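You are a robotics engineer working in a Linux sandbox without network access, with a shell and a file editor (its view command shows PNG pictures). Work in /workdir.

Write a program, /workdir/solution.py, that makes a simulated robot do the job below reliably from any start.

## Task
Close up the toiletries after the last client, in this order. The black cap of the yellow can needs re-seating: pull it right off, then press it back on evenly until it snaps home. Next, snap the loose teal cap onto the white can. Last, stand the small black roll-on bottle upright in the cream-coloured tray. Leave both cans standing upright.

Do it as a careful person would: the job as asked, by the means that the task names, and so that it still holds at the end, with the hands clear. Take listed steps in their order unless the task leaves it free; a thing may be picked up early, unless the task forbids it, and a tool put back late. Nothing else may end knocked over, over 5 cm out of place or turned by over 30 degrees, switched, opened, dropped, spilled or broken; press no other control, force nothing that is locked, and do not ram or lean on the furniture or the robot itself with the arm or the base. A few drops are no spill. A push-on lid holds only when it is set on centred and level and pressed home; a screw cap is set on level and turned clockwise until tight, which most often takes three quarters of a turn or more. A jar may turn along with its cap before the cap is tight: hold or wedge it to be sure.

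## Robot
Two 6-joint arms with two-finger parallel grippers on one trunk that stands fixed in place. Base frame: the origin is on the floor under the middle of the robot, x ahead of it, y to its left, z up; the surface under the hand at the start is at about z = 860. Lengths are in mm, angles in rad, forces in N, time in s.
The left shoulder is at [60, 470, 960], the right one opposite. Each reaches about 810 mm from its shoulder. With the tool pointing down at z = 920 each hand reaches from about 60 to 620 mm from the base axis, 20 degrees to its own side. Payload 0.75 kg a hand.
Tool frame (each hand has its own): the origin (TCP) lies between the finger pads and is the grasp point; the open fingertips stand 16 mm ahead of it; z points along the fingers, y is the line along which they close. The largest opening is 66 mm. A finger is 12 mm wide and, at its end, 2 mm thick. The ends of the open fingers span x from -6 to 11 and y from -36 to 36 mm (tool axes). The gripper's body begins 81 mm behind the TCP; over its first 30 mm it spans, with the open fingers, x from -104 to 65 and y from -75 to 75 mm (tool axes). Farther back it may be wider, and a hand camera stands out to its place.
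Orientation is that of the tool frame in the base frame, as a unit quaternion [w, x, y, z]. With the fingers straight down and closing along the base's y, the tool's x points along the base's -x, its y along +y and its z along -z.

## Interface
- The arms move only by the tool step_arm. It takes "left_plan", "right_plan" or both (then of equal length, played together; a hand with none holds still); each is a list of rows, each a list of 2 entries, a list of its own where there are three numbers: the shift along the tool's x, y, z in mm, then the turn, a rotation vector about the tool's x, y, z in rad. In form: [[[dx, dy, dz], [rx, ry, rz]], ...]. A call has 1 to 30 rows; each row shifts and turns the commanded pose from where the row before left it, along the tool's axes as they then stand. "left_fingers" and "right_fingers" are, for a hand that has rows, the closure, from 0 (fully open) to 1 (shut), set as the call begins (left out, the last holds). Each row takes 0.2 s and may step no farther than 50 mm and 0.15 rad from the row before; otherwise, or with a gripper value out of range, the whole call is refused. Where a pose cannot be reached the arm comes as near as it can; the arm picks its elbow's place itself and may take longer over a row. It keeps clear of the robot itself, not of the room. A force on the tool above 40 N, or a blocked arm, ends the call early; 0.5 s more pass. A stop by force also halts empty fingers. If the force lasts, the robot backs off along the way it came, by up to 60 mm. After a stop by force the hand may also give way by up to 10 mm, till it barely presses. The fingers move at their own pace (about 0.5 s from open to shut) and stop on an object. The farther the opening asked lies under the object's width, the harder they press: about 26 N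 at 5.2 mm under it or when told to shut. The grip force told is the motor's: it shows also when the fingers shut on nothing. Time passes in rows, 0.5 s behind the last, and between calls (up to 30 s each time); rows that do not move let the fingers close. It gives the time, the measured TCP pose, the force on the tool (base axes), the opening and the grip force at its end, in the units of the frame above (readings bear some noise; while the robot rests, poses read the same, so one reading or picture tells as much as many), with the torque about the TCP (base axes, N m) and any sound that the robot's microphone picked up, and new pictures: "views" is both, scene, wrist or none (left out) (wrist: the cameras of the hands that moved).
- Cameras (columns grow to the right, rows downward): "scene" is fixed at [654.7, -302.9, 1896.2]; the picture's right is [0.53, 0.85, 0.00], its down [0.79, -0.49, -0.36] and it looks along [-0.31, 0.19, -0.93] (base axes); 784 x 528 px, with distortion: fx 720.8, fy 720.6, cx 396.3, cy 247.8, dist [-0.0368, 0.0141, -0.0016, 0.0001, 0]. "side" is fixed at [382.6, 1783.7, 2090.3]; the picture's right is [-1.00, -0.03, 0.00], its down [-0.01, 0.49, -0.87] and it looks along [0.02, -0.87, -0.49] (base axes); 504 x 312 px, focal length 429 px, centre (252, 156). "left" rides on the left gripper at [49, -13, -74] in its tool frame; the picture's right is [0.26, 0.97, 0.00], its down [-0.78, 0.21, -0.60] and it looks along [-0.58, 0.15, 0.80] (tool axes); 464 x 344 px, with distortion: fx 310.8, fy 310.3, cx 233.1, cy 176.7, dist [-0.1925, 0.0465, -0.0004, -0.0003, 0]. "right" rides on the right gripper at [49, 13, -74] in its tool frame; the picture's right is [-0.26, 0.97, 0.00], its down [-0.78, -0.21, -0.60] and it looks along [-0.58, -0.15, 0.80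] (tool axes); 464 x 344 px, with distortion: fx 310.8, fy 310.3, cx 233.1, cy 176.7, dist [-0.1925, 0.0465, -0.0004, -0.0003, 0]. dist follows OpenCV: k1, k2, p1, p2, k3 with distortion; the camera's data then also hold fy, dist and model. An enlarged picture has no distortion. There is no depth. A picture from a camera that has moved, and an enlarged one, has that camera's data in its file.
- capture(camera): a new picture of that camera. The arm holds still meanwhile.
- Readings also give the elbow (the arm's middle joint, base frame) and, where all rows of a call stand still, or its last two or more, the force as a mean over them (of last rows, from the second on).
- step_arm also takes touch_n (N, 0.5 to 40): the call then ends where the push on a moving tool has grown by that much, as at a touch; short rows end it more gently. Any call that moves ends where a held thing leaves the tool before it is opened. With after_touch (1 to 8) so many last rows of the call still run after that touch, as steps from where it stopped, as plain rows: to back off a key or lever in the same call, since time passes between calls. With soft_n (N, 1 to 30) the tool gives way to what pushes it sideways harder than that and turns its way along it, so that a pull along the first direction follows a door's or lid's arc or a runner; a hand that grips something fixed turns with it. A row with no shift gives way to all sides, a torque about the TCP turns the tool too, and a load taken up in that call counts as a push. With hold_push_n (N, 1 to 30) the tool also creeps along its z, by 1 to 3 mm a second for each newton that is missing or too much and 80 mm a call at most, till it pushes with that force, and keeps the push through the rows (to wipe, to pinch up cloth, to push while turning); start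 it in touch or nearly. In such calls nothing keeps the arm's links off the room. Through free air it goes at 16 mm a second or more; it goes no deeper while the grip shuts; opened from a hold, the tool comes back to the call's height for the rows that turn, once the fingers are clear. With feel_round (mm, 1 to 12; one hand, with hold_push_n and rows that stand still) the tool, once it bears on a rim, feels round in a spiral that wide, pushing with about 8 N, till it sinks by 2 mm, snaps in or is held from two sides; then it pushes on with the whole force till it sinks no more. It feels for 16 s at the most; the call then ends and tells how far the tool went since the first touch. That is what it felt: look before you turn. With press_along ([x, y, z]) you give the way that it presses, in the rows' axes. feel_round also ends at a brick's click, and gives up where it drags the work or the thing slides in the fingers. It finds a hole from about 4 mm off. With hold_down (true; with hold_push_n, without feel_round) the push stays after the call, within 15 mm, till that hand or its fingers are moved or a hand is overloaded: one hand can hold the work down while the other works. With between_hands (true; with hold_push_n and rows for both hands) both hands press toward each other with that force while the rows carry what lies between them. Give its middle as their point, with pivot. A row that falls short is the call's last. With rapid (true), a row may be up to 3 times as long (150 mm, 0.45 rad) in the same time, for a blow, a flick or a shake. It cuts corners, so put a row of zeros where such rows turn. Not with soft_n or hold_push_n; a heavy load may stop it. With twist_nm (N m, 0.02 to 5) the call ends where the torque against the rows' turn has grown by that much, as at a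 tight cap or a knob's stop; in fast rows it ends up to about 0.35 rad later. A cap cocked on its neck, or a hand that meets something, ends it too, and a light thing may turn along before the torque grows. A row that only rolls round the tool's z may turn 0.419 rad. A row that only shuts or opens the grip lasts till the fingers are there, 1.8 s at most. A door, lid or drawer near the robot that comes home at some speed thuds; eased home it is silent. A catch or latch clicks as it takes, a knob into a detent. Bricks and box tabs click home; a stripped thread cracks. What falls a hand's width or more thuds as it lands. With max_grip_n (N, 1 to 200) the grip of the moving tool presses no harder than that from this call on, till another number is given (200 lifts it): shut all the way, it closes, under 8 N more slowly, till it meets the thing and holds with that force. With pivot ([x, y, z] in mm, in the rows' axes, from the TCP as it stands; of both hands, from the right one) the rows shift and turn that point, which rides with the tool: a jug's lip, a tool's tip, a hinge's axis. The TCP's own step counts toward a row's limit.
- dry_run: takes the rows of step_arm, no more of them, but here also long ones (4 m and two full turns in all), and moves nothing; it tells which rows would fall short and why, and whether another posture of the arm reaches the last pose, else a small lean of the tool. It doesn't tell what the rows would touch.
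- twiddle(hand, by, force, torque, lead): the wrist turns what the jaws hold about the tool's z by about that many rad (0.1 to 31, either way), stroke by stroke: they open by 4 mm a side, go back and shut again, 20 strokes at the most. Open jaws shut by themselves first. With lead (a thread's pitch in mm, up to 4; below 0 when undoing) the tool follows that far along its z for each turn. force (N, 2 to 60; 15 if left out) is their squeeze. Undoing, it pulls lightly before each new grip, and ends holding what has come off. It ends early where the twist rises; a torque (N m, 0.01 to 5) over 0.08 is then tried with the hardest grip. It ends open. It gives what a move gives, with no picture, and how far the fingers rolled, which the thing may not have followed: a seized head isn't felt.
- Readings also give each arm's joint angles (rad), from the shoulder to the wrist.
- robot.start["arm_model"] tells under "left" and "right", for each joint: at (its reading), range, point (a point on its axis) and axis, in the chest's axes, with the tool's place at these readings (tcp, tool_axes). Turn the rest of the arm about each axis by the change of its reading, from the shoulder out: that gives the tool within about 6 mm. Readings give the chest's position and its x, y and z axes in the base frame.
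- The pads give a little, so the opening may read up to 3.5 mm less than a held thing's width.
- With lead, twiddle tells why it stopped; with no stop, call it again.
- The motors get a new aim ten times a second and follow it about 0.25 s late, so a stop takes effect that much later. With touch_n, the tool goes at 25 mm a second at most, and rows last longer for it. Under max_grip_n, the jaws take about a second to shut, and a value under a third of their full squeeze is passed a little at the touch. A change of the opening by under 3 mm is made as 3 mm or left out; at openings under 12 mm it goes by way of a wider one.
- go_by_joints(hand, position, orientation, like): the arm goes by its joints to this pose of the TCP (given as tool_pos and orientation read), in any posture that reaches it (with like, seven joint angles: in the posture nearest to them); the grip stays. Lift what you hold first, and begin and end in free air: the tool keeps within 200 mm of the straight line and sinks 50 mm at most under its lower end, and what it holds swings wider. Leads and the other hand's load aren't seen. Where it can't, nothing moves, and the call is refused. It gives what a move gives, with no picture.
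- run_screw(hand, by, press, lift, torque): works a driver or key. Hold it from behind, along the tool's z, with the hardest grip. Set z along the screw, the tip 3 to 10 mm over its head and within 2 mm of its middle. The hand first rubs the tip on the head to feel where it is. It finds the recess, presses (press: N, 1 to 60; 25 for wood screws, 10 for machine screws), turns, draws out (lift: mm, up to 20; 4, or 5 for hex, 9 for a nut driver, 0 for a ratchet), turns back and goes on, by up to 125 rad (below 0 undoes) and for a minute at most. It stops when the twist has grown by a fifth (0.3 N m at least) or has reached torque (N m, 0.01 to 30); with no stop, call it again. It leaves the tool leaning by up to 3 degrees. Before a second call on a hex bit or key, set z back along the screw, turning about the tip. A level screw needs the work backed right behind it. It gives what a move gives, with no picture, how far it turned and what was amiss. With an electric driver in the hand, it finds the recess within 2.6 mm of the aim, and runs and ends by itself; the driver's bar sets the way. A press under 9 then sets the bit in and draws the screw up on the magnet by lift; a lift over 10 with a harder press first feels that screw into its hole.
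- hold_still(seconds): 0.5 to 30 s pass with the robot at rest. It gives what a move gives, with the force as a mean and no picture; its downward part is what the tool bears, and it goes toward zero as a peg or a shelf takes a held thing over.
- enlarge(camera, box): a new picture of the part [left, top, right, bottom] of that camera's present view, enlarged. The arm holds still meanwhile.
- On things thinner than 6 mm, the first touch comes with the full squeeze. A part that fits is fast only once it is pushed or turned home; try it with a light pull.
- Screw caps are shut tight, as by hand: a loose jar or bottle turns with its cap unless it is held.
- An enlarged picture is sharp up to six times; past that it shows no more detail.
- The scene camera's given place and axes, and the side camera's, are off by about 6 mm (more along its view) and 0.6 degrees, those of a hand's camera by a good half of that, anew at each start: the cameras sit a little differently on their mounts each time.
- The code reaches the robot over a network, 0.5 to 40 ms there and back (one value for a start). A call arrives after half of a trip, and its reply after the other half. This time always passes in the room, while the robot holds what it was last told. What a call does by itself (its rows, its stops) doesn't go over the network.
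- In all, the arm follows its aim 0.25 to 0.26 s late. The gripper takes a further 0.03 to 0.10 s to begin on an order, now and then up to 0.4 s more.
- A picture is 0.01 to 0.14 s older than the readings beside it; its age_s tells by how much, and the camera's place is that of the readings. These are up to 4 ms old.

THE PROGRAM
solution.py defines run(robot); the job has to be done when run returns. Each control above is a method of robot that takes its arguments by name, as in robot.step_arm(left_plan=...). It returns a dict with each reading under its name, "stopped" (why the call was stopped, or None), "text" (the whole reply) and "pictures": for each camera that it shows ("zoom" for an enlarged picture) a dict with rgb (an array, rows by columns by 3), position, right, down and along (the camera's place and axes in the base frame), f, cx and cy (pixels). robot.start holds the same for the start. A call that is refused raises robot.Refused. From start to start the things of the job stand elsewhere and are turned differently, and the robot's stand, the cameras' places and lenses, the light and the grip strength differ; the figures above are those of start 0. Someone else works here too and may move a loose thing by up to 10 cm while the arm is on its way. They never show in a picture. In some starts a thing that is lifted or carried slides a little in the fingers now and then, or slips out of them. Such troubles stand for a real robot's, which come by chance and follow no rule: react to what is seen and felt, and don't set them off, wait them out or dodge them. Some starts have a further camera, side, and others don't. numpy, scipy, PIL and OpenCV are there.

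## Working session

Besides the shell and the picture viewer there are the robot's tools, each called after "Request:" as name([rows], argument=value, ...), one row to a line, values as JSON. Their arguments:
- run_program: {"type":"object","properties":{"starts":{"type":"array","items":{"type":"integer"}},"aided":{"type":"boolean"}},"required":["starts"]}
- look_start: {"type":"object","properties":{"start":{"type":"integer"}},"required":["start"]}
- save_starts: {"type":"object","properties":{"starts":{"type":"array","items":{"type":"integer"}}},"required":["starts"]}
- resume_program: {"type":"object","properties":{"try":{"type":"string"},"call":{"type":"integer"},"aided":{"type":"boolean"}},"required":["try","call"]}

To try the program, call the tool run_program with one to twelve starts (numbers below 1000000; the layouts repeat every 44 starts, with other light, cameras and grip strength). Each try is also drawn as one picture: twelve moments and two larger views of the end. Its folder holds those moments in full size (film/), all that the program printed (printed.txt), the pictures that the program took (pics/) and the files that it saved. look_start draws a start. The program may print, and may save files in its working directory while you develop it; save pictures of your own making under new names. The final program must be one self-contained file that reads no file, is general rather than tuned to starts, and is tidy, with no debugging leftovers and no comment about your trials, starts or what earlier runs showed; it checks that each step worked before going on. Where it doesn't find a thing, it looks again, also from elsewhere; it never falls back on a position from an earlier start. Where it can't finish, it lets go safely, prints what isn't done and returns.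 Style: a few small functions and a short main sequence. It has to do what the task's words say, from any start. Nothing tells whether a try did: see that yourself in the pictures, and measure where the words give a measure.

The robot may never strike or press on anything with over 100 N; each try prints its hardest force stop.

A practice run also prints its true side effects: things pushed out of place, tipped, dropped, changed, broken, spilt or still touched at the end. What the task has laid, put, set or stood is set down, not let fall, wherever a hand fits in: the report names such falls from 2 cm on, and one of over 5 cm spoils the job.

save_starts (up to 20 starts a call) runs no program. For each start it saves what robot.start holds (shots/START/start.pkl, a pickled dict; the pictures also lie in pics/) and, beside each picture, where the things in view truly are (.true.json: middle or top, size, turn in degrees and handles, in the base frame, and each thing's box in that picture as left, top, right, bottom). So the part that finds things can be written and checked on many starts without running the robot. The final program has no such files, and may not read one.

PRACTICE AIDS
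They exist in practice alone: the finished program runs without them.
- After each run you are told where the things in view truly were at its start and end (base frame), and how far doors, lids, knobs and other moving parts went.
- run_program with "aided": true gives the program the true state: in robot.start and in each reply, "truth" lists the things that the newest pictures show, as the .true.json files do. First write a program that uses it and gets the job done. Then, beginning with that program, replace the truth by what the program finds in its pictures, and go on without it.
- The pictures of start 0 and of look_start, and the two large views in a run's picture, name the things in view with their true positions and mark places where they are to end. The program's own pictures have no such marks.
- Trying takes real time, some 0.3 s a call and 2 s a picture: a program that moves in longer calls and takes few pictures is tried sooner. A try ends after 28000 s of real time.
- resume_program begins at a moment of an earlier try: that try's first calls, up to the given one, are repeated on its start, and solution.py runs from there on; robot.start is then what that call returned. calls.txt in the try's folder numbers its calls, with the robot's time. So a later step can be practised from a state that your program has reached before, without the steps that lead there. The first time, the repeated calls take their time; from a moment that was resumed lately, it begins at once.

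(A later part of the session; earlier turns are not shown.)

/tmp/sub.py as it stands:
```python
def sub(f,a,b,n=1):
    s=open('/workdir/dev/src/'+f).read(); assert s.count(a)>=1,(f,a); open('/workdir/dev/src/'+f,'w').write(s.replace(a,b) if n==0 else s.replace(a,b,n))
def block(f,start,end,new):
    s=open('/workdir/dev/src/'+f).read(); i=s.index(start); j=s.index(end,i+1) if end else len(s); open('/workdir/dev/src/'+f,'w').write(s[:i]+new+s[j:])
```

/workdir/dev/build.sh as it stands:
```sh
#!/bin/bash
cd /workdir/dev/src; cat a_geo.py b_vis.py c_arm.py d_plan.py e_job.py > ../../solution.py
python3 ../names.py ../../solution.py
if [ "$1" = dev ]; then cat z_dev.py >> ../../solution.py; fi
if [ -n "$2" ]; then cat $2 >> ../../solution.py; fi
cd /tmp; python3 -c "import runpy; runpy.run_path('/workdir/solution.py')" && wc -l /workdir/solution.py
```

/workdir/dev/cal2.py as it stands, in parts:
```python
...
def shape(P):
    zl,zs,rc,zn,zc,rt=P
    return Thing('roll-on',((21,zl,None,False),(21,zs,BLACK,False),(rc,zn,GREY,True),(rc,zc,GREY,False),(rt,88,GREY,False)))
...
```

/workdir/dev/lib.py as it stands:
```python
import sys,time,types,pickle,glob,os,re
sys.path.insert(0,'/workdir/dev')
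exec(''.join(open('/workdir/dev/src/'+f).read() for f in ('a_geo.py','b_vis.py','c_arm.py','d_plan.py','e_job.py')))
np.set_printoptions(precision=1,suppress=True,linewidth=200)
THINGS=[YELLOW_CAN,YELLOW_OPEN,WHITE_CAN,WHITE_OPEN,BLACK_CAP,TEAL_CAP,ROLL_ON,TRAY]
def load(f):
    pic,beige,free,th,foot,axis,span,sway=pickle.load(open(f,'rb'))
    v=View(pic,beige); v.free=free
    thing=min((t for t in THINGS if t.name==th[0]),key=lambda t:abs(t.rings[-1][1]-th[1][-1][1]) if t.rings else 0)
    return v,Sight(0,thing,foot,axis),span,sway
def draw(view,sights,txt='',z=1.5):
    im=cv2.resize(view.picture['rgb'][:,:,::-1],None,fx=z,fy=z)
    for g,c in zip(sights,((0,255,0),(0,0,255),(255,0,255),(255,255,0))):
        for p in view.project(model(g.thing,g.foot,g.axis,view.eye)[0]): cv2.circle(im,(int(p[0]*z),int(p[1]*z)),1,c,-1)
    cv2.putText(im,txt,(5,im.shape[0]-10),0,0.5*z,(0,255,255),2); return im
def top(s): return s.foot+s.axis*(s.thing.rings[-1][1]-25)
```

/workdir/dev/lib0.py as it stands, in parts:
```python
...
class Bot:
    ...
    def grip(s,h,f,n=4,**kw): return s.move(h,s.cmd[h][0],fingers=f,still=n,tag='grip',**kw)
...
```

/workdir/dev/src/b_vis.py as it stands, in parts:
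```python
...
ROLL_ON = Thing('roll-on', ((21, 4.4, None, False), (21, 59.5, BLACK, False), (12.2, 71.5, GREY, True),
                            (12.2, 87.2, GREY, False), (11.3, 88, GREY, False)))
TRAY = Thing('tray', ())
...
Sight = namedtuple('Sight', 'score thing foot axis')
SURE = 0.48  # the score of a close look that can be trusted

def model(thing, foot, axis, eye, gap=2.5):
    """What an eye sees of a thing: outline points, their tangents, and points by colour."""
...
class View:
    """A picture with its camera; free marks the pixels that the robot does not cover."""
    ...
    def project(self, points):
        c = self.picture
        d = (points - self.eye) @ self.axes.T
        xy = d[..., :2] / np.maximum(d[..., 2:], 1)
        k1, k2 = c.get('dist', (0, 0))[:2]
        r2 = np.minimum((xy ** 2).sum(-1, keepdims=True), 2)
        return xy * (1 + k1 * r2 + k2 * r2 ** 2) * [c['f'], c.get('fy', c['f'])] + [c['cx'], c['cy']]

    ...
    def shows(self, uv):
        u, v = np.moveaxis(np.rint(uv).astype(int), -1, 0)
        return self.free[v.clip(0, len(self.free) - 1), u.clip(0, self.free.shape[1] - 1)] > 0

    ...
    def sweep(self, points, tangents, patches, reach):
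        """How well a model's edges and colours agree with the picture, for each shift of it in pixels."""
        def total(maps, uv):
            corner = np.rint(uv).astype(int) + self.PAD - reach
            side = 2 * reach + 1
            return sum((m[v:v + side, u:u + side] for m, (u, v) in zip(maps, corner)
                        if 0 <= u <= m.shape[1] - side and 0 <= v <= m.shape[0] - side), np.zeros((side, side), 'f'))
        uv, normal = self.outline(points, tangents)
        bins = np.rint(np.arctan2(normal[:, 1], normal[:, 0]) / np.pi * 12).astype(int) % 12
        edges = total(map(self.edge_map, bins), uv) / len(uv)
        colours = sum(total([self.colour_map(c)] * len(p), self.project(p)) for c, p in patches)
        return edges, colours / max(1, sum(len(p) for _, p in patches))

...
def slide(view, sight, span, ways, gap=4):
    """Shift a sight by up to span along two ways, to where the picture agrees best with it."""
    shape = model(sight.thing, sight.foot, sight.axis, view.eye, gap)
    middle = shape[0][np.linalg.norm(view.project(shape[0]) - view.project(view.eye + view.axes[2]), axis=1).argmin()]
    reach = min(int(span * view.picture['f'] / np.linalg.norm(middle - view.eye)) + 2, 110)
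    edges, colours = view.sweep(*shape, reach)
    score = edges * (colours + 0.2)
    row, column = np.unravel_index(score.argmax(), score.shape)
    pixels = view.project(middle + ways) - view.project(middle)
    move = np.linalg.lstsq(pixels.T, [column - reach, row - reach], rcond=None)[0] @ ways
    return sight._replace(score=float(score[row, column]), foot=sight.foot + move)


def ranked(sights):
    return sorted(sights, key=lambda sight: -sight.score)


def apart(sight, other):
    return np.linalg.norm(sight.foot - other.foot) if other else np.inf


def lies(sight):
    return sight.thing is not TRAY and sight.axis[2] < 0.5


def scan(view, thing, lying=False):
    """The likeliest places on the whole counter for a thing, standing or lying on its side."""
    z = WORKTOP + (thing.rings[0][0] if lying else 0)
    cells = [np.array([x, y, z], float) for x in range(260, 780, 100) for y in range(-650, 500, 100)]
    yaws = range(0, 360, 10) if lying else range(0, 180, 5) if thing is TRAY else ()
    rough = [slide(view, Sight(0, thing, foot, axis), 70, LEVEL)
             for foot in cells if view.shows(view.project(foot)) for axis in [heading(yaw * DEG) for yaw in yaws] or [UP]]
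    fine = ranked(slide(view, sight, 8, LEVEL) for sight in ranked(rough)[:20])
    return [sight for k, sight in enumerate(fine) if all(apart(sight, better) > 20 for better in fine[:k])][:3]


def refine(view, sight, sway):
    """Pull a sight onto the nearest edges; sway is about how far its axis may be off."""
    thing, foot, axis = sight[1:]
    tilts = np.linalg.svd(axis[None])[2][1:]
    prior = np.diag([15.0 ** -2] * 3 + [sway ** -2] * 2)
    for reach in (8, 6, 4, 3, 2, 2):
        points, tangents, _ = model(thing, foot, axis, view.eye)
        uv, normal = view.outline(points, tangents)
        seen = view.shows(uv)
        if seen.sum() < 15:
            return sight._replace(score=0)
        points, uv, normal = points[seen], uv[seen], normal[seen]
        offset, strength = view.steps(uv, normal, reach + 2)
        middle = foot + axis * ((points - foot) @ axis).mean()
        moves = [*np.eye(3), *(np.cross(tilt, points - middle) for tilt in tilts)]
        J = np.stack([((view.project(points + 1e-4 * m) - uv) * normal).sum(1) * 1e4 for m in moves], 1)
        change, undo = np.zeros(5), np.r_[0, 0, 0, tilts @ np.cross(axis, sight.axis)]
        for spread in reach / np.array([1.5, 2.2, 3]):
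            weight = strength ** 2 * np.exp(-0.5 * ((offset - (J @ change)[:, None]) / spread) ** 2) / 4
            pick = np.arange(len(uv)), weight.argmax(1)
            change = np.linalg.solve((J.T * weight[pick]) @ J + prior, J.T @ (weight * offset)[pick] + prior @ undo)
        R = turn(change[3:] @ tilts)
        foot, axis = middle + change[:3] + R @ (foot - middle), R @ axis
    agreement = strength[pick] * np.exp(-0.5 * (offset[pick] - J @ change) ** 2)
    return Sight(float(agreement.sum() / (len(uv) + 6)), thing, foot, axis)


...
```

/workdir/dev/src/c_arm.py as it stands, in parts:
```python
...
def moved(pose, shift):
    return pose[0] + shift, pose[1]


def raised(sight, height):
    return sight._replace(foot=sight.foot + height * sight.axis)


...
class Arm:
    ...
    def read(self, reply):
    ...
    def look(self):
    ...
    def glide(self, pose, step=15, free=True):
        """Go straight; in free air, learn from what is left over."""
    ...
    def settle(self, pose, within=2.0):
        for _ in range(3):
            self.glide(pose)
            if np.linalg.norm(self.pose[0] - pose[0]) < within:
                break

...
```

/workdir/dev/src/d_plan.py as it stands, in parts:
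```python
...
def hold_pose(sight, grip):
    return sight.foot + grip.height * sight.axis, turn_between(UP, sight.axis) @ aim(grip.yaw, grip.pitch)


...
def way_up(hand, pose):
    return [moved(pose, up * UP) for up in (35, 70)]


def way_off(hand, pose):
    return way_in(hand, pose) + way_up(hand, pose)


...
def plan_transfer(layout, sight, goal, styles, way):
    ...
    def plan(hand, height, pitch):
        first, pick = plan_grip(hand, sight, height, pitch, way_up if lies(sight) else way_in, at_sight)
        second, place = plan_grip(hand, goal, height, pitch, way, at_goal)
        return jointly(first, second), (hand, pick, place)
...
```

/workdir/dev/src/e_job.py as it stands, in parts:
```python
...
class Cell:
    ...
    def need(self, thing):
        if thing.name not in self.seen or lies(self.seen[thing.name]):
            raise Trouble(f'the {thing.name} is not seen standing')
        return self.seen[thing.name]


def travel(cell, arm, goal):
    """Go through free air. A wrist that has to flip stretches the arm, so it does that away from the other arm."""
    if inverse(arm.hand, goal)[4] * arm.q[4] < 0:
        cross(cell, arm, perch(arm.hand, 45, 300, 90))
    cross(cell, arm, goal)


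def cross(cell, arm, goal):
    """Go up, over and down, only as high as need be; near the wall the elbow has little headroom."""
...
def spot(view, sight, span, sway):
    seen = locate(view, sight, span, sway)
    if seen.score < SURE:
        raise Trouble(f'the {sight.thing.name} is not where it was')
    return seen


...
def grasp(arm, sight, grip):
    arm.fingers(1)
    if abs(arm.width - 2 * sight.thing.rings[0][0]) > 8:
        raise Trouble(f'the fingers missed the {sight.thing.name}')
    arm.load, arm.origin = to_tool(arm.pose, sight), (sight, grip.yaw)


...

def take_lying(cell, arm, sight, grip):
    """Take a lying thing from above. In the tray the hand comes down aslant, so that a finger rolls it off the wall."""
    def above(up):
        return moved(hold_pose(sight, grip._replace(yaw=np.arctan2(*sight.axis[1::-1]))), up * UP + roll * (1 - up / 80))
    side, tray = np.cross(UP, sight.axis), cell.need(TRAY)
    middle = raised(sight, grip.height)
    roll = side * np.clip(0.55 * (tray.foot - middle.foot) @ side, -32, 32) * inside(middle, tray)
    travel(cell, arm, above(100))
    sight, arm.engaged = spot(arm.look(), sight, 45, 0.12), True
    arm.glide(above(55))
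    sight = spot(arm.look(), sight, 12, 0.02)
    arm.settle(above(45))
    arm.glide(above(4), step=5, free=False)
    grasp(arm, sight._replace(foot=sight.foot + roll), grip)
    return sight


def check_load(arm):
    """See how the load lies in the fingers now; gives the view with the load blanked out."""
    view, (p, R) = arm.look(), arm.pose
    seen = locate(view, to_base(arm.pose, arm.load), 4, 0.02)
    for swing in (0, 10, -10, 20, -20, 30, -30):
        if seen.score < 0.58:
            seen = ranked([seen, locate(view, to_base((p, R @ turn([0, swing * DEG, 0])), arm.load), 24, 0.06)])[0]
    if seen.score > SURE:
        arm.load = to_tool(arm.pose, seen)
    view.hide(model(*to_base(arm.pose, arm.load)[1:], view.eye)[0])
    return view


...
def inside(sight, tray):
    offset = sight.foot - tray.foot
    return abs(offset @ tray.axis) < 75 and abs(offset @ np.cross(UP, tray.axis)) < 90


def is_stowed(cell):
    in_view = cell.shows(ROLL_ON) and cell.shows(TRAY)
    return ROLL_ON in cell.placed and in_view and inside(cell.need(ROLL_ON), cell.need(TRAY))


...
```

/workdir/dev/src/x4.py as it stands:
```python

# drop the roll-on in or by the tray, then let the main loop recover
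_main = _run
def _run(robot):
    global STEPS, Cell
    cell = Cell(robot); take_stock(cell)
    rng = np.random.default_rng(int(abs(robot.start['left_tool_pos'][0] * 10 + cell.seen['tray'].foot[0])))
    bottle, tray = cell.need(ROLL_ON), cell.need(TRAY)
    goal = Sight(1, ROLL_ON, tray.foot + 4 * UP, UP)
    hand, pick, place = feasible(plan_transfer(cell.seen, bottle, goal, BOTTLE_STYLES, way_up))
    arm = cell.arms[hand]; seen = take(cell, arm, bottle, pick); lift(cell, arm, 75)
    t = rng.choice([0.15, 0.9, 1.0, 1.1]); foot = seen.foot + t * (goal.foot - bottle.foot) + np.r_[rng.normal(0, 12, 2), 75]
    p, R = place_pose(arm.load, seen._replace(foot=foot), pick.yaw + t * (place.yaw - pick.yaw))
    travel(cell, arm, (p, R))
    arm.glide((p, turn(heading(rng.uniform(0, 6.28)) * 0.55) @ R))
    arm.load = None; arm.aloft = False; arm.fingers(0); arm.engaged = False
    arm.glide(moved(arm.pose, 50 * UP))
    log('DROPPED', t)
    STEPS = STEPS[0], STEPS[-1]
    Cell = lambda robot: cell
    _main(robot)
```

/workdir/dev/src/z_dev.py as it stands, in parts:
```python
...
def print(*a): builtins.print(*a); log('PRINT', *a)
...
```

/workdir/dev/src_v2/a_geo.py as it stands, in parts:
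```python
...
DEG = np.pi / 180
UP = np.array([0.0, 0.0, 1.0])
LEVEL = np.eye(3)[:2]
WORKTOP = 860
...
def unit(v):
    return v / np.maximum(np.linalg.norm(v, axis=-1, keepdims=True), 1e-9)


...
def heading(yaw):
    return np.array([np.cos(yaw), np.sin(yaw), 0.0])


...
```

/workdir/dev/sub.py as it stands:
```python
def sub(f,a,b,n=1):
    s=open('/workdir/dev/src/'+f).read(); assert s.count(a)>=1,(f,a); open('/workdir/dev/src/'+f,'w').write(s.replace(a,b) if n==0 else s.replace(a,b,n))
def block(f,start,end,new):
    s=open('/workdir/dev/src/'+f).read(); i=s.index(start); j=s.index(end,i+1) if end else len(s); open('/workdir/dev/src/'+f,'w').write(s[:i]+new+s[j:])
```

```bash
cd /workdir; cat > /tmp/p.py <<'E'
exec(open('/workdir/dev/sub.py').read())
sub('b_vis.py',"SURE = 0.48","SURE = 0.42")
sub('b_vis.py',"""    return Sight(float(agreement.sum() / (len(uv) + 6)), thing, foot, axis)
""","""    points, tangents, patches = model(thing, foot, axis, view.eye)
    edges = view.sweep(points, tangents, patches, 0)[0].item() * len(points)
    return Sight(float(agreement.sum() + 2 * edges) / (len(uv) + 6) / 3, thing, foot, axis)
""")
sub('b_vis.py',"""    shape = model(sight.thing, sight.foot, sight.axis, view.eye, gap)
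""","""    shape = model(sight.thing, sight.foot, sight.axis, view.eye, gap)
    if len(shape[0]) < 15:
        return sight._replace(score=0)
""")
sub('b_vis.py',"bins), uv) / len(uv)","bins), uv) / max(1, len(uv))")
sub('b_vis.py',"sight.axis[2] < 0.5","sight.axis[2] < 0.8")
block('b_vis.py','def scan(','def refine(','''def scan(view, thing, lying=False):
    """The likeliest places on the whole counter for a thing: standing, or else lying flat or propped up."""
    z, axes = WORKTOP, [heading(yaw * DEG) for yaw in range(0, 180, 5)] if thing is TRAY else [UP]
    if lying:
        z, axes = z + thing.rings[0][0], [unit(heading(yaw * DEG) + rise * UP) for yaw in range(0, 360, 10) for rise in (0, 0.5)]
    cells = [np.array([x, y, z], float) for x in range(260, 780, 100) for y in range(-650, 500, 100)]
    rough = [slide(view, Sight(0, thing, foot, axis), 70, LEVEL) for foot in cells if view.shows(view.project(foot)) for axis in axes]
    fine = ranked(slide(view, sight, 8, LEVEL) for sight in ranked(rough)[:20 + len(axes)])
    return [sight for k, sight in enumerate(fine) if all(apart(sight, better) > 20 for better in fine[:k])][:3]


''')
sub('e_job.py',"if seen.score < 0.58:","if seen.score < 0.5:")
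E
python3 /tmp/p.py; for r in 027_start16 027_start2 027_start35 027_start8 027_start0 027_start13 025_start0; do echo $r; grep -n "DROPPED" -A12 runs/$r/out.txt | grep -E "TRUE|SURVEY" | cut -c1-200 | head -3; ls runs/$r/pics | grep "scene.png" | head -3 | tr '\n' ' '; echo; done
```

```text
027_start16
26-      TRUE Ro(312,-210,z856,t64) Tr(328,-266,z860,t0)
32-   SURVEY yellow can* [ 451. -104.] 0.73 | tray [ 341. -264.] 0.61 | white can [416.  92.] 0.49 | teal cap [398. 182.] 0.67 | roll-on [ 275. -170.] LIES -70 0.35 |
000_scene.png 003_scene.png 026_scene.png 
027_start2
26-      TRUE Ro(474,-392,z856,t61)
27-   SURVEY tray [ 507. -333.] 0.65 | yellow can* [518. -85.] 0.63 | white can [513.  37.] 0.43 | roll-on [ 489. -360.] LIES -90 0.44 | teal cap [396. 120.] 0.64 |
31-      TRUE Tr(496,-326,z860,t0)
000_scene.png 003_scene.png 026_scene.png 
027_start35
26-      TRUE Ro(460,-542,z852,t90)
27-   SURVEY tray [ 419. -224.] 0.72 | yellow can* [ 626. -129.] 0.65 | white can [672. 138.] 0.42 | roll-on [ 448. -503.] LIES -70 0.43 | teal cap [493. 231.] 0.59 |
000_scene.png 003_scene.png 026_scene.png 
027_start8
27-      TRUE Ro(528,-245,z859,t61)
28-   SURVEY tray [ 496. -299.] 0.69 | yellow can* [418. -64.] 0.61 | white can [463.  58.] 0.46 | roll-on [ 505. -293.] LIES 60 0.44 | teal cap [389. 120.] 0.60 |
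32-      TRUE Tr(498,-286,z860,t0)
000_scene.png 004_scene.png 027_scene.png 
027_start0
26-      TRUE Ro(504,-332,z857,t90)
27-   SURVEY tray [ 411. -163.] 0.77 | yellow can* [ 583. -111.] 0.72 | white can [550.  65.] 0.46 | roll-on [ 468. -332.] LIES 0 0.49 | teal cap [402. 222.] 0.69 |
000_scene.png 003_scene.png 026_scene.png 
027_start13
31-      TRUE Ro(558,-231,z864,t0)
36-   SURVEY tray [ 524. -255.] 0.76 | yellow can* [506.  33.] 0.64 | roll-on [ 546. -239.] 0.67 | white can [524. 119.] 0.38 | teal cap [398. 241.] 0.56 |
000_scene.png 003_scene.png 033_scene.png 
025_start0
26-      TRUE Ro(503,-326,z852,t90)
27-   SURVEY tray [ 411. -163.] 0.77 | yellow can* [ 583. -111.] 0.72 | white can [550.  65.] 0.46 | roll-on [ 468. -335.] LIES 10 0.51 | teal cap [402. 222.] 0.69 |
000_scene.png 003_scene.png 026_scene.png 
```

```bash
cd /workdir; cat > dev/t31.py <<'E'
exec(open('/workdir/dev/lib.py').read())
import json
from PIL import Image
def pic(f):
    j=json.load(open(f[:-4]+'.json')); j['rgb']=np.array(Image.open(f).convert('RGB')); return j
ims=[]
for f in ('027_start16/pics/026','027_start2/pics/026','027_start8/pics/027','027_start35/pics/026','027_start0/pics/026','027_start13/pics/033'):
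    v=View(pic('/workdir/runs/'+f+'_scene.png')); t=time.time()
    S=scan(v,ROLL_ON,True); U=scan(v,ROLL_ON)
    print(f,'%.0fs'%(time.time()-t),[(s.foot.round(),round(np.arctan2(*s.axis[1::-1])/DEG),round(s.axis[2],1),round(s.score,2)) for s in S],round(U[0].score,2))
    u=v.project(raised(S[0],40).foot).astype(int); z=5
    im=draw(v,S[:2],'',z); im=np.pad(im,((300,300),(300,300),(0,0)))
    ims.append(im[u[1]*z+50:u[1]*z+550,u[0]*z+50:u[0]*z+550])
cv2.imwrite('/tmp/m.png',np.vstack([np.hstack(ims[:3]),np.hstack(ims[3:])]))
E
python3 dev/t31.py
```

```text
027_start16/pics/026 11s [(array([ 331., -247.,  881.]), 100, np.float64(0.4), 0.39), (array([ 305., -154.,  881.]), -70, np.float64(0.4), 0.32), (array([ 238., -209.,  881.]), 10, np.float64(0.0), 0.29)] 0.32
027_start2/pics/026 11s [(array([ 484., -357.,  881.]), -90, np.float64(0.4), 0.49), (array([791., -91., 881.]), 90, np.float64(0.0), 0.32), (array([ 839., -473.,  881.]), 60, np.float64(0.0), 0.26)] 0.24
027_start8/pics/027 11s [(array([ 507., -291.,  881.]), 60, np.float64(0.4), 0.49), (array([ 781., -115.,  881.]), 100, np.float64(0.4), 0.31), (array([211., -75., 881.]), 90, np.float64(0.4), 0.28)] 0.26
027_start35/pics/026 13s [(array([ 448., -503.,  881.]), -70, np.float64(0.0), 0.43), (array([ 514., -587.,  881.]), 120, np.float64(0.4), 0.29), (array([470., 250., 881.]), -30, np.float64(0.0), 0.27)] 0.2
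027_start0/pics/026 12s [(array([ 468., -332.,  881.]), 0, np.float64(0.0), 0.49), (array([793., -12., 881.]), 90, np.float64(0.4), 0.3), (array([563.,  43., 881.]), 120, np.float64(0.0), 0.22)] 0.19
027_start13/pics/033 12s [(array([ 597., -282.,  881.]), 140, np.float64(0.4), 0.49), (array([ 496., -180.,  881.]), -50, np.float64(0.4), 0.34), (array([ 604., -200.,  881.]), -150, np.float64(0.4), 0.32)] 0.67
```

View /tmp/m.png

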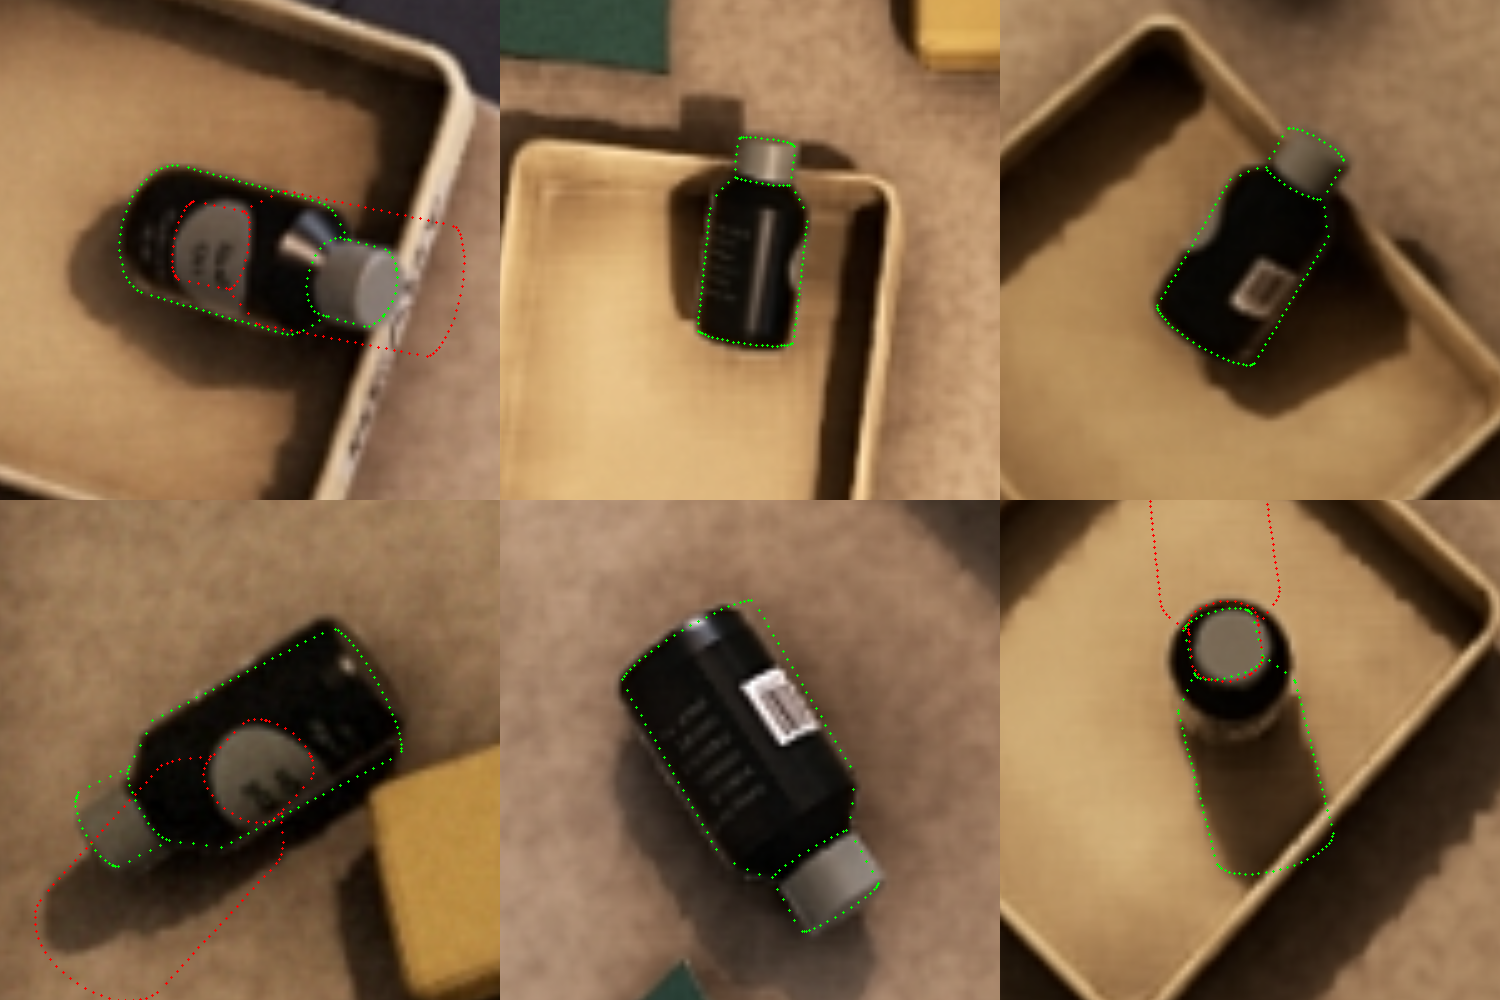

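```bash
cd /workdir; cat > /tmp/p.py <<'E'
exec(open('/workdir/dev/sub.py').read())
sub('d_plan.py',"def way_off(",'''def way_down(hand, pose):
    """Where a hand stops to look on its way to a lying thing, and its way up again."""
    return [moved(pose, pose[1] @ [0.2 * back, 0, -back]) for back in (100, 70)] + way_up(hand, pose)


def way_off(''')
sub('d_plan.py',"way_up if lies(sight) else way_in","way_down if lies(sight) else way_in")
block('e_job.py','def take_lying(','def check_load(','''def take_lying(cell, arm, sight, grip):
    """Take a lying thing from above. In the tray the hand comes down aslant, so that a finger rolls it off the wall."""
    def pose():
        return hold_pose(sight, grip._replace(yaw=np.arctan2(*sight.axis[1::-1])))
    side, tray = unit(np.cross(UP, sight.axis)), cell.need(TRAY)
    middle = raised(sight, grip.height)
    roll = side * np.clip(0.55 * (tray.foot - middle.foot) @ side, -32, 32) * inside(middle, tray)
    travel(cell, arm, way_down(arm.hand, pose())[0])
    sight, arm.engaged = spot(arm.look(), sight, 45, 0.12), True
    arm.glide(way_down(arm.hand, pose())[1])
    sight = spot(arm.look(), sight, 12, 0.02)
    arm.settle(moved(pose(), 45 * UP + 0.45 * roll))
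    arm.glide(moved(pose(), 4 * UP + 0.95 * roll), step=5, free=False)
    grasp(arm, sight._replace(foot=sight.foot + roll), grip)
    return sight


''')
E
python3 /tmp/p.py; dev/build.sh dev x4.py
```

```text
undefined: [] unused: []
1326 /workdir/solution.py
```

Request:
run_program(starts=[2,8,16,35,27,13], aided=true)

```text
start 2: the program ran to its end; ended at 147 s after 29 calls; force stops 0; side effects: none; picture: runs/028_start2/film.png
truly, at the start (base frame, mm): mousse can middle [511.0, -78.0, 950.0], turned 68.0 degrees; dry shampoo can middle [506.0, 45.0, 950.0], turned 116.0 degrees; roll on bottle middle [262.0, -512.0, 904.0], turned -151.0 degrees; sorting tray top [496.0, -322.0, 864.0], turned -178.0 degrees; mousse cap middle [511.0, -78.0, 1035.0], turned 68.0 degrees; sorting tray middle [496.0, -322.0, 882.0], turned -178.0 degrees; pumice stone middle [580.0, 590.0, 872.0], turned -75.0 degrees; teal gel nail stand middle [580.0, 350.0, 873.0], turned -90.0 degrees; dry shampoo cap middle [390.0, 130.0, 884.0], turned -90.0 degrees; red gel nail stand middle [630.0, 450.0, 873.0], turned -90.0 degrees
truly, at the end (base frame, mm): mousse can middle [511.0, -78.0, 950.0], turned 68.0 degrees; dry shampoo can middle [506.0, 45.0, 950.0], turned 116.0 degrees; roll on bottle middle [473.0, -332.0, 908.0], turned -55.0 degrees; sorting tray top [496.0, -322.0, 864.0], turned -178.0 degrees; dry shampoo cap middle [390.0, 130.0, 884.0], turned -90.0 degrees
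truly, parts that move: water flosser switch turns from 0 (shut) to 20 (open) degrees: -0 at the start, -0 to -0 on the way, -0 at the end; battery charger switch turns from 0 (shut) to 20 (open) degrees: 0 at the start, 0 to 0 on the way, 0 at the end
Setback: there is no safe way to reach in
Setback: there is no safe way to reach in
Setback: there is no safe way to reach in
Setback: there is no safe way to reach in
Setback: there is no safe way to reach in
Setback: there is no safe way to reach in
Setback: there is no safe way to reach in
Not done: standing the roll-on in the tray

start 8: the program ran to its end; ended at 23 s after 16 calls; force stops 0; side effects: none; picture: runs/028_start8/film.png
truly, at the start (base frame, mm): mousse can middle [418.0, -55.0, 950.0], turned 1.0 degrees; dry shampoo can middle [464.0, 66.0, 950.0], turned 111.0 degrees; roll on bottle middle [319.0, -400.0, 904.0], turned -126.0 degrees; sorting tray top [497.0, -287.0, 864.0], turned 43.0 degrees; mousse cap middle [418.0, -55.0, 1035.0], turned 1.0 degrees; dry shampoo cap middle [390.0, 130.0, 884.0], turned -90.0 degrees; sorting tray middle [497.0, -287.0, 882.0], turned 43.0 degrees; wax tin middle [620.0, 150.0, 895.0], turned -90.0 degrees; rechargeable battery middle [630.0, -12.0, 885.0], turned -90.0 degrees; rechargeable battery middle [630.0, -76.0, 885.0], turned -90.0 degrees
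truly, at the end (base frame, mm): mousse can middle [418.0, -55.0, 950.0], turned 1.0 degrees; dry shampoo can middle [464.0, 66.0, 950.0], turned 111.0 degrees; roll on bottle middle [318.0, -403.0, 904.0], turned -120.0 degrees; sorting tray top [497.0, -287.0, 864.0], turned 43.0 degrees; bath sponge middle [400.0, -550.0, 876.0]; sorting tray middle [497.0, -287.0, 882.0], turned 43.0 degrees; mousse cap middle [418.0, -55.0, 1035.0], turned 1.0 degrees; glass cloth middle [652.0, -582.0, 863.0], its own corners [[534.0, -476.0, 863.0], [544.0, -693.0, 863.0], [763.0, -684.0, 863.0], [754.0, -467.0, 863.0]], 100% lying open; electric toothbrush middle [700.0, -230.0, 971.0], turned -90.0 degrees; dry shampoo cap middle [390.0, 130.0, 884.0], turned -90.0 degrees
CRASH Trouble('the roll-on slipped in the fingers')

start 16: the program ran to its end; ended at 135 s after 29 calls; force stops 0; side effects: roll on was dropped, not set down; roll on bottle was let fall 7 cm into its place; picture: runs/028_start16/film.png
truly, at the start (base frame, mm): mousse can middle [442.0, -107.0, 950.0], turned 88.0 degrees; dry shampoo can middle [408.0, 90.0, 950.0], turned 79.0 degrees; roll on bottle middle [315.0, -446.0, 904.0], turned 36.0 degrees; sorting tray top [328.0, -267.0, 864.0], turned -170.0 degrees; mousse cap middle [442.0, -107.0, 1035.0], turned 88.0 degrees; sorting tray middle [328.0, -267.0, 882.0], turned -170.0 degrees; dry shampoo cap middle [390.0, 180.0, 884.0], turned -90.0 degrees; teal gel nail stand middle [580.0, 400.0, 873.0], turned -90.0 degrees; bath sponge middle [400.0, -500.0, 876.0]; pumice stone middle [580.0, 640.0, 872.0], turned -75.0 degrees; red gel nail stand middle [630.0, 500.0, 873.0], turned -90.0 degrees; nail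 polish bottle middle [610.0, 300.0, 896.0], turned -70.0 degrees
truly, at the end (base frame, mm): mousse can middle [442.0, -107.0, 950.0], turned 88.0 degrees; dry shampoo can middle [408.0, 90.0, 950.0], turned 79.0 degrees; roll on bottle middle [311.0, -276.0, 908.0], turned 30.0 degrees; sorting tray top [328.0, -267.0, 864.0], turned -170.0 degrees; sorting tray middle [328.0, -267.0, 882.0], turned -170.0 degrees; mousse cap middle [442.0, -107.0, 1035.0], turned 88.0 degrees; dry shampoo cap middle [390.0, 180.0, 884.0], turned -90.0 degrees
Setback: there is no safe way to reach in
Setback: there is no safe way to reach in
Setback: there is no safe way to reach in
Setback: there is no safe way to reach in
Setback: there is no safe way to reach in
Setback: there is no safe way to reach in
Setback: there is no safe way to reach in
Not done: standing the roll-on in the tray

start 35: the program ran to its end; ended at 71 s after 45 calls; force stops 0; side effects: none; picture: runs/028_start35/film.png
truly, at the start (base frame, mm): mousse can middle [622.0, -129.0, 950.0], turned 72.0 degrees; dry shampoo can middle [668.0, 136.0, 950.0], turned -29.0 degrees; roll on bottle middle [410.0, -497.0, 904.0], turned 149.0 degrees; sorting tray top [413.0, -220.0, 864.0], turned -24.0 degrees; bath sponge middle [500.0, -450.0, 876.0]; sorting tray middle [413.0, -220.0, 882.0], turned -24.0 degrees; dry shampoo cap middle [490.0, 230.0, 884.0], turned -90.0 degrees; mousse cap middle [622.0, -129.0, 1035.0], turned 72.0 degrees
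truly, at the end (base frame, mm): mousse can middle [622.0, -129.0, 950.0], turned 72.0 degrees; dry shampoo can middle [668.0, 136.0, 950.0], turned -29.0 degrees; roll on bottle middle [423.0, -222.0, 908.0], turned 163.0 degrees; sorting tray middle [413.0, -220.0, 882.0], turned -24.0 degrees
truly, parts that move: lipstick drawer slides from 0 (shut) to 400 (open) mm: 0 at the start, 0 to 0 on the way, 0 at the end
All done

start 27: the program ran to its end; ended at 127 s after 78 calls; force stops 0; side effects: roll on was dropped, not set down; roll on bottle was let fall 6 cm into its place; picture: runs/028_start27/film.png
truly, at the start (base frame, mm): mousse can middle [465.0, -92.0, 950.0], turned 23.0 degrees; dry shampoo can middle [535.0, 116.0, 950.0], turned 28.0 degrees; roll on bottle middle [323.0, -507.0, 904.0], turned -84.0 degrees; sorting tray top [418.0, -257.0, 864.0], turned 179.0 degrees; mousse cap middle [465.0, -92.0, 1035.0], turned 23.0 degrees; sorting tray middle [418.0, -257.0, 882.0], turned 179.0 degrees; dry shampoo cap middle [440.0, 180.0, 884.0], turned -90.0 degrees
truly, at the end (base frame, mm): mousse can middle [465.0, -92.0, 950.0], turned 23.0 degrees; dry shampoo can middle [535.0, 116.0, 950.0], turned 28.0 degrees; roll on bottle middle [424.0, -260.0, 908.0], turned 90.0 degrees; sorting tray top [418.0, -257.0, 864.0], turned 179.0 degrees; mousse cap middle [465.0, -92.0, 1035.0], turned 23.0 degrees
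truly, parts that move: lipstick drawer slides from 0 (shut) to 400 (open) mm: 0 at the start, 0 to 0 on the way, 0 at the end; water flosser switch turns from 0 (shut) to 20 (open) degrees: -0 at the start, -0 to -0 on the way, -0 at the end; battery drawer slides from 0 (shut) to 400 (open) mm: 0 at the start, 0 to 0 on the way, 0 at the end
All done

start 13: the program ran to its end; ended at 86 s after 62 calls; force stops 0; side effects: roll on was dropped, not set down; roll on bottle was let fall 6 cm into its place; picture: runs/028_start13/film.png
truly, at the start (base frame, mm): mousse can middle [519.0, 43.0, 950.0], turned 108.0 degrees; dry shampoo can middle [512.0, 118.0, 950.0], turned 98.0 degrees; roll on bottle middle [316.0, -317.0, 904.0], turned -90.0 degrees; sorting tray top [532.0, -241.0, 864.0], turned 171.0 degrees; bath sponge middle [400.0, -450.0, 876.0]; mousse cap middle [519.0, 43.0, 1035.0], turned 108.0 degrees; dry shampoo cap middle [390.0, 230.0, 884.0], turned -90.0 degrees; sorting tray middle [532.0, -241.0, 882.0], turned 171.0 degrees; glass cloth middle [652.0, -482.0, 863.0], its own corners [[534.0, -376.0, 863.0], [544.0, -593.0, 863.0], [763.0, -584.0, 863.0], [754.0, -367.0, 863.0]], 100% lying open
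truly, at the end (base frame, mm): mousse can middle [519.0, 43.0, 950.0], turned 108.0 degrees; dry shampoo can middle [512.0, 118.0, 950.0], turned 98.0 degrees; roll on bottle middle [537.0, -246.0, 908.0], turned -79.0 degrees; sorting tray top [532.0, -241.0, 864.0], turned 171.0 degrees; dry shampoo cap middle [390.0, 230.0, 884.0], turned -90.0 degrees
truly, parts that move: lipstick drawer slides from 0 (shut) to 400 (open) mm: 0 at the start, 0 to 0 on the way, 0 at the end; water flosser switch turns from 0 (shut) to 20 (open) degrees: -0 at the start, -0 to -0 on the way, -0 at the end; battery charger switch turns from 0 (shut) to 20 (open) degrees: 0 at the start, 0 to 0 on the way, 0 at the end
All done
```

```bash
cd /workdir; cat > /tmp/p.py <<'E'
exec(open('/workdir/dev/sub.py').read())
sub('e_job.py',"""    in_view = cell.shows(ROLL_ON) and cell.shows(TRAY)
    return ROLL_ON in cell.placed and in_view and inside(cell.need(ROLL_ON), cell.need(TRAY))""","""    return cell.shows(ROLL_ON) and cell.shows(TRAY) and inside(cell.need(ROLL_ON), cell.need(TRAY))""")
E
python3 /tmp/p.py; dev/build.sh dev; for s in 27 35; do grep -E "SEE|SURVEY|PLAN|TRUE|PRINT|DROP|heard" runs/028_start$s/out.txt | cut -c1-170 | sed 's/  */ /g'; echo; done;  dev/lg 028_start8 9 20;  dev/lg 028_start2 12 24
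```

```text
undefined: [] unused: []
1304 /workdir/solution.py
 TRUE Y(465,-92,z860,t0) W(535,116,z860,t0) Ro(323,-507,z860,t0) Bc(465,-92,z1011,t0) Tr(418,-257,z860,t0) Tc(440,180,z860,t0)
 SURVEY yellow can* [ 478. -105.] 0.61 | roll-on [ 334. -530.] 0.56 | tray [ 431. -276.] 0.54 | white can [546. 102.] 0.49 | teal cap [451. 167.] 0.71 |
 PLAN plan_transfer (26.9 (right h42/y-12/p90 h42/y28/p90))
 SEE d00 roll-on s=0.62 top=[ 324.2 -499. 922.6] d=[-9.6 31.1 -0.4] tilt=[ 0.8 -3.9]
 SEE d01 roll-on s=0.59 top=[ 323.6 -502.4 922.9] d=[-0.6 -3.4 0.3] tilt=[ 0.6 -4. ]
 SEE d02 roll-on s=0.54 top=[ 323.6 -504.6 923.1] d=[-0. -2.2 0.2] tilt=[ 0.6 -4. ]
 TRUE Ro(321,-508,z874,t1)
 SEE d03 roll-on s=0.53 top=[ 322.6 -506. 937.3] d=[ 0.6 -1.1 0.3] tilt=[ 0.7 -3.7]
DROPPED 1.1
 TRUE Ro(405,-264,z860,t90)
 SURVEY yellow can* [ 478. -105.] 0.61 | tray [ 431. -276.] 0.61 | white can [546. 102.] 0.49 | roll-on [ 442. -246.] LIES -120 0.49 | teal cap [451. 167.] 0.70 |
 PLAN plan_righting (3.8 ([377. -50. 860.][0. 0. 1.] right h44/y-120/p30 h44/y33/p30))
 SEE d04 roll-on s=0.66 top=[ 401.5 -277.7 894.2] d=[-8.8 22.4 13.2] tilt=[-25.4 -51.3]
 SEE d05 roll-on s=0.60 top=[ 402.6 -279.3 894.2] d=[ 1.1 -1.5 0. ] tilt=[-25.8 -51.1]
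 TRUE Ro(405,-265,z874,t90)
 SEE d06 roll-on s=0.46 top=[ 402.1 -285.2 903.8] d=[-1.9 -4.5 -5.2] tilt=[-26. -51.]
 SEE d07 roll-on s=0.55 top=[ 400. -287.2 899.5] d=[-4. -6.5 -9.6] tilt=[-26.1 -50.9]
 TRUE Ro(406,-265,z891,t90)
 SEE d08 roll-on s=0.52 top=[ 400.2 -287.4 917. ] d=[ 0.2 -0.1 0. ] tilt=[-25.9 -51. ]
 TRUE Ro(354,-13,z944,t1)
 SEE d09 roll-on s=0.55 top=[ 366.8 -26.2 1004. ] d=[ 1.2 1.1 -0.7] tilt=[1. 1.]
 TRUE Ro(351,-8,z860,t0)
 SURVEY yellow can* [ 478. -105.] 0.61 | tray [ 431. -276.] 0.54 | white can [546. 102.] 0.49 | roll-on [361. -23.] 0.56 | teal cap [451. 167.] 0.70 |
 PLAN plan_transfer (29.4 (right h42/y56/p70 h42/y28/p70))
 SEE d10 roll-on s=0.54 top=[351.7 -10.6 924.3] d=[-9.3 12.4 1.3] tilt=[ 1.1 -2.8]
 SEE d11 roll-on s=0.51 top=[353.5 -12.8 925.1] d=[ 1.8 -2.3 0.9] tilt=[ 1. -2.8]
 SEE d12 roll-on s=0.52 top=[353.6 -14.1 926.1] d=[ 0.1 -1.2 0.9] tilt=[ 1. -2.8]
 TRUE Ro(354,-9,z875,t0)
 SEE d13 roll-on s=0.56 top=[356.8 -13.7 940.3] d=[ 2.5 0.5 -1.2] tilt=[ 2. -1.6]
 TRUE Ro(424,-265,z935,t0)
 SEE d14 roll-on s=0.63 top=[ 425.4 -267.6 998.5] d=[ 0.6 0. -0.2] tilt=[ 1.8 -2.7]
 TRUE Ro(424,-260,z864,t0)
 SURVEY yellow can* [ 478. -105.] 0.62 | tray [ 431. -280.] 0.56 | white can [546. 102.] 0.49 | roll-on [ 436. -281.] 0.50 | teal cap [451. 167.] 0.71 |
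PRINT All done

 TRUE Y(622,-129,z860,t0) W(668,136,z860,t0) Ro(410,-497,z860,t0) Tr(413,-220,z860,t0) Tc(490,230,z860,t0) Bc(622,-129,z1011,t0)
 SURVEY tray [ 421. -224.] 0.72 | yellow can* [ 627. -129.] 0.65 | roll-on [ 412. -500.] 0.52 | white can [671. 138.] 0.42 | teal cap [493. 231.] 0.59 |
 PLAN plan_transfer (27.1 (right h42/y-5/p80 h42/y24/p80))
 SEE d00 roll-on s=0.57 top=[ 412.5 -495.6 924.2] d=[0.7 4.3 1.2] tilt=[-3.5 1.2]
 SEE d01 roll-on s=0.53 top=[ 412.4 -495.9 925. ] d=[-0.1 -0.2 0.9] tilt=[-3.4 1.1]
 SEE d02 roll-on s=0.56 top=[ 411. -496.4 924.3] d=[-1.3 -0.6 -0.7] tilt=[-3.4 1.1]
 TRUE Ro(411,-497,z875,t1)
 SEE d03 roll-on s=0.62 top=[ 411.2 -497. 938.9] d=[ 0.1 -0. -0.2] tilt=[-1.8 1.3]
DROPPED 0.15
 TRUE Ro(417,-460,z860,t0)
 SURVEY tray [ 419. -224.] 0.72 | yellow can* [ 626. -129.] 0.65 | white can [672. 138.] 0.42 | roll-on [ 418. -463.] 0.51 | teal cap [493. 231.] 0.59 |
 PLAN plan_transfer (27.1 (right h42/y1/p80 h42/y24/p80))
 SEE d04 roll-on s=0.57 top=[ 419.4 -457.5 924.7] d=[1.4 5.1 1.7] tilt=[-3.6 0.9]
 SEE d05 roll-on s=0.56 top=[ 419.8 -457.5 925. ] d=[ 0.4 -0.1 0.3] tilt=[-3.4 0.8]
 SEE d06 roll-on s=0.54 top=[ 417.5 -458.6 924.6] d=[-2.3 -1. -0.4] tilt=[-3.4 0.8]
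 TRUE Ro(416,-460,z875,t1)
 SEE d07 roll-on s=0.63 top=[ 416.5 -459.1 938.7] d=[ 0.1 -1.2 -0.7] tilt=[-1.8 1.4]
 TRUE Ro(419,-224,z931,t1)
 SEE d08 roll-on s=0.61 top=[ 418.9 -219.9 995.5] d=[-0. 0. 0.] tilt=[-3. 0.9]
 TRUE Ro(423,-222,z864,t0)
 SURVEY yellow can* [ 627. -129.] 0.65 | tray [ 421. -224.] 0.63 | white can [671. 138.] 0.41 | roll-on [ 423. -223.] 0.50 | teal cap [493. 231.] 0.58 |
PRINT All done

 10 glide t=17 r [306.8 -406.9 905] q5=1.03 F=[-10 -4 -0] w=66.0 e=[-0.9 -0.5 0.7] r=0.1
 SEE d02 roll-on s=0.56 top=[319.4 -401.6 923.7] d=[-0.5 1.4 0.4] tilt=[1.3 1.6]
 12 glide t=18 r [319.1 -402.1 901.3] q5=1.02 F=[-10 -4 1] w=66.0 e=[0.2 0.1 -1.4] r=0.1
 13 grasp.fingers t=20 r [321.6 -401 901.3] q5=1.02 F=[-10 -3 1] w=39.6
 14 glide t=20 r [321.1 -400.7 916.3] q5=1.09 F=[0 0 -10] w=39.6 e=[-0.5 0.3 -3] r=0.7
 TRUE Ro(321,-400,z875,t1)
 SEE d03 roll-on s=0.62 top=[321.6 -400.5 938.7] d=[2.5 0.7 -0] tilt=[1 1.8]
 16 glide t=23 r [320.3 -402.2 969.1] q5=1.28 F=[-6 -2 -4] w=24.2 stopped in row 5 (right hand): the held thing left the tool; the commanded pose is now the measured one
Traceback (most recent call last):
 File "solution.py", line 1301, in run
 try: _run(_Robot(robot))
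 ~~~~^^^^^^^^^^^^^^^
 File "solution.py", line 1316, in _run
 arm = cell.arms[hand]; seen = take(cell, arm, bottle, pick); lift(cell, arm, 75)
 ~~~~^^^^^^^^^^^^^^^
 File "solution.py", line 967, in lift
 arm.glide(moved(arm.pose, (height - risen) * UP))
 ~~~~~~~~~^^^^^^^^^^^^^^^^^^^^^^^^^^^^^^^^^^^^^^^^
 File "solution.py", line 1279, in _g
 _glide(self, pose, *a, **k); _F.seek(_F.tell() - 1); log(f' e={self.pose[0] - pose[0]} r={np.linalg.norm(turn_vector(self.pose[1].T @ pose[1])) / DEG:.1f}')
 ~~~~~~^^^^^^^^^^^^^^^^^^^^^
 File "solution.py", line 493, in glide
 play({self: [forward(self.hand, np.clip(q - lag, LOW, HIGH)) for q in path]})
 ~~~~^^^^^^^^^^^^^^^^^^^^^^^^^^^^^^^^^^^^^^^^^^^^^^^^^^^^^^^^^^^^^^^^^^^^^^^^^
 File "solution.py", line 536, in play
 take_in(next(iter(paths)).robot.step_arm(**{name: rows[first:first + 30] for name, rows in plans.items()}), paths)
 ~~~~~~~^^^^^^^^^^^^^^^^^^^^^^^^^^^^^^^^^^^^^^^^^^^^^^^^^^^^^^^^^^^^^^^^^^^^^^^^^^^^^^^^^^^^^^^^^^^^^^^^^^^^^^^^^^^
 File "solution.py", line 525, in take_in
 raise Trouble(f'the {name} slipped in the fingers')
<run_path>.Trouble: the roll-on slipped in the fingers

cpu 8
 12 grasp.fingers t=19 r [264.8 -514.4 904.1] q5=0.96 F=[-9 2 0] w=39.3
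 13 glide t=20 r [263.1 -513.7 920.2] q5=1.05 F=[3 -0 -11] w=39.3 e=[-1.7 0.7 -1.9] r=0.7
 TRUE Ro(262,-511,z876,t1)
 SEE d03 roll-on s=0.63 top=[263.1 -513.8 939.8] d=[1.2 -1.3 -0.9] tilt=[1.1 1.3]
 15 glide t=22 r [263.4 -513.9 979.4] q5=1.28 F=[4 1 -10] w=39.3 e=[0.3 -0.2 -0.6] r=0.2
 16 jump t=23 r [476.9 -340 981.5] q5=1.18 F=[-14 -6 -5] w=39.3 e=[0.4 0.3 -2.5]
 17 glide t=25 r [477.6 -339 982.2] q5=1.32 F=[-7 -6 -0] w=39.3 e=[1.1 1.3 -1.8] r=0.5
 18 _run.fingers t=28 r [476.4 -338 981.3] q5=1.33 F=[-2 -1 -3] w=66.0
 19 glide t=29 r [475.2 -338.4 1028.5] q5=1.46 F=[2 -0 -8] w=66.0 e=[-1.2 -0.4 -2.8] r=0.8
DROPPED 1.0
 20 jump t=30 r [475.9 -337.8 1147] q5=1.80 F=[-16 -11 -10] w=66.0 e=[0.7 0.6 -3]
 21 jump t=32 r [60.6 -183.3 1147.4] q5=1.85 F=[1 13 8] w=66.0 e=[0.6 1.7 -2.6]
 TRUE Ro(473,-332,z864,t0)
 SURVEY tray [508 -329] 0.69 | yellow can* [518 -85] 0.63 | white can [513 37] 0.43 | roll-on [483 -340] 0.54 | teal cap [398 119] 0.64 |
 PLAN plan_transfer (-16.6 (right h42/y17/p70 h42/y18/p70))
PRINT Setback: there is no safe way to reach in
 SURVEY tray [508 -328] 0.69 | yellow can* [518 -85] 0.63 | roll-on [483 -340] 0.54 | white can [514 38] 0.43 | teal cap [396 120] 0.64 |
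 PLAN plan_transfer (-16.6 (right h42/y17/p70 h42/y18/p70))
PRINT Setback: there is no safe way to reach in
 SURVEY tray [508 -328] 0.69 | yellow can* [518 -85] 0.63 | roll-on [483 -340] 0.54 | white can [513 37] 0.43 | teal cap [396 120] 0.64 |
 PLAN plan_transfer (-16.6 (right h42/y17/p70 h42/y18/p70))
PRINT Setback: there is no safe way to reach in
 SURVEY tray [508 -328] 0.69 | yellow can* [518 -85] 0.63 | roll-on [483 -340] 0.54 | white can [514 38] 0.43 | teal cap [398 119] 0.65 |
 PLAN plan_transfer (-16.6 (right h42/y17/p70 h42/y18/p70))
PRINT Setback: there is no safe way to reach in
 SURVEY tray [511 -330] 0.69 | yellow can* [518 -85] 0.63 | roll-on [483 -340] 0.54 | white can [514 38] 0.43 | teal cap [396 120] 0.64 |
 PLAN plan_transfer (-16.9 (right h42/y17/p70 h42/y7/p70))
PRINT Setback: there is no safe way to reach in
 SURVEY tray [508 -328] 0.69 | yellow can* [518 -85] 0.63 | roll-on [483 -340] 0.54 | white can [514 38] 0.42 | teal cap [396 120] 0.65 |
 PLAN plan_transfer (-16.6 (right h42/y17/p70 h42/y18/p70))
PRINT Setback: there is no safe way to reach in
 SURVEY tray [508 -328] 0.69 | yellow can* [518 -85] 0.63 | roll-on [483 -340] 0.54 | white can [514 38] 0.42 | teal cap [396 120] 0.64 |
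 PLAN plan_transfer (-16.6 (right h42/y17/p70 h42/y18/p70))
PRINT Setback: there is no safe way to reach in
 SURVEY tray [508 -328] 0.69 | yellow can* [518 -85] 0.63 | roll-on [483 -340] 0.54 | white can [514 38] 0.43 | teal cap [396 120] 0.64 |
PRINT Not done: standing the roll-on in the tray
cpu 138
```

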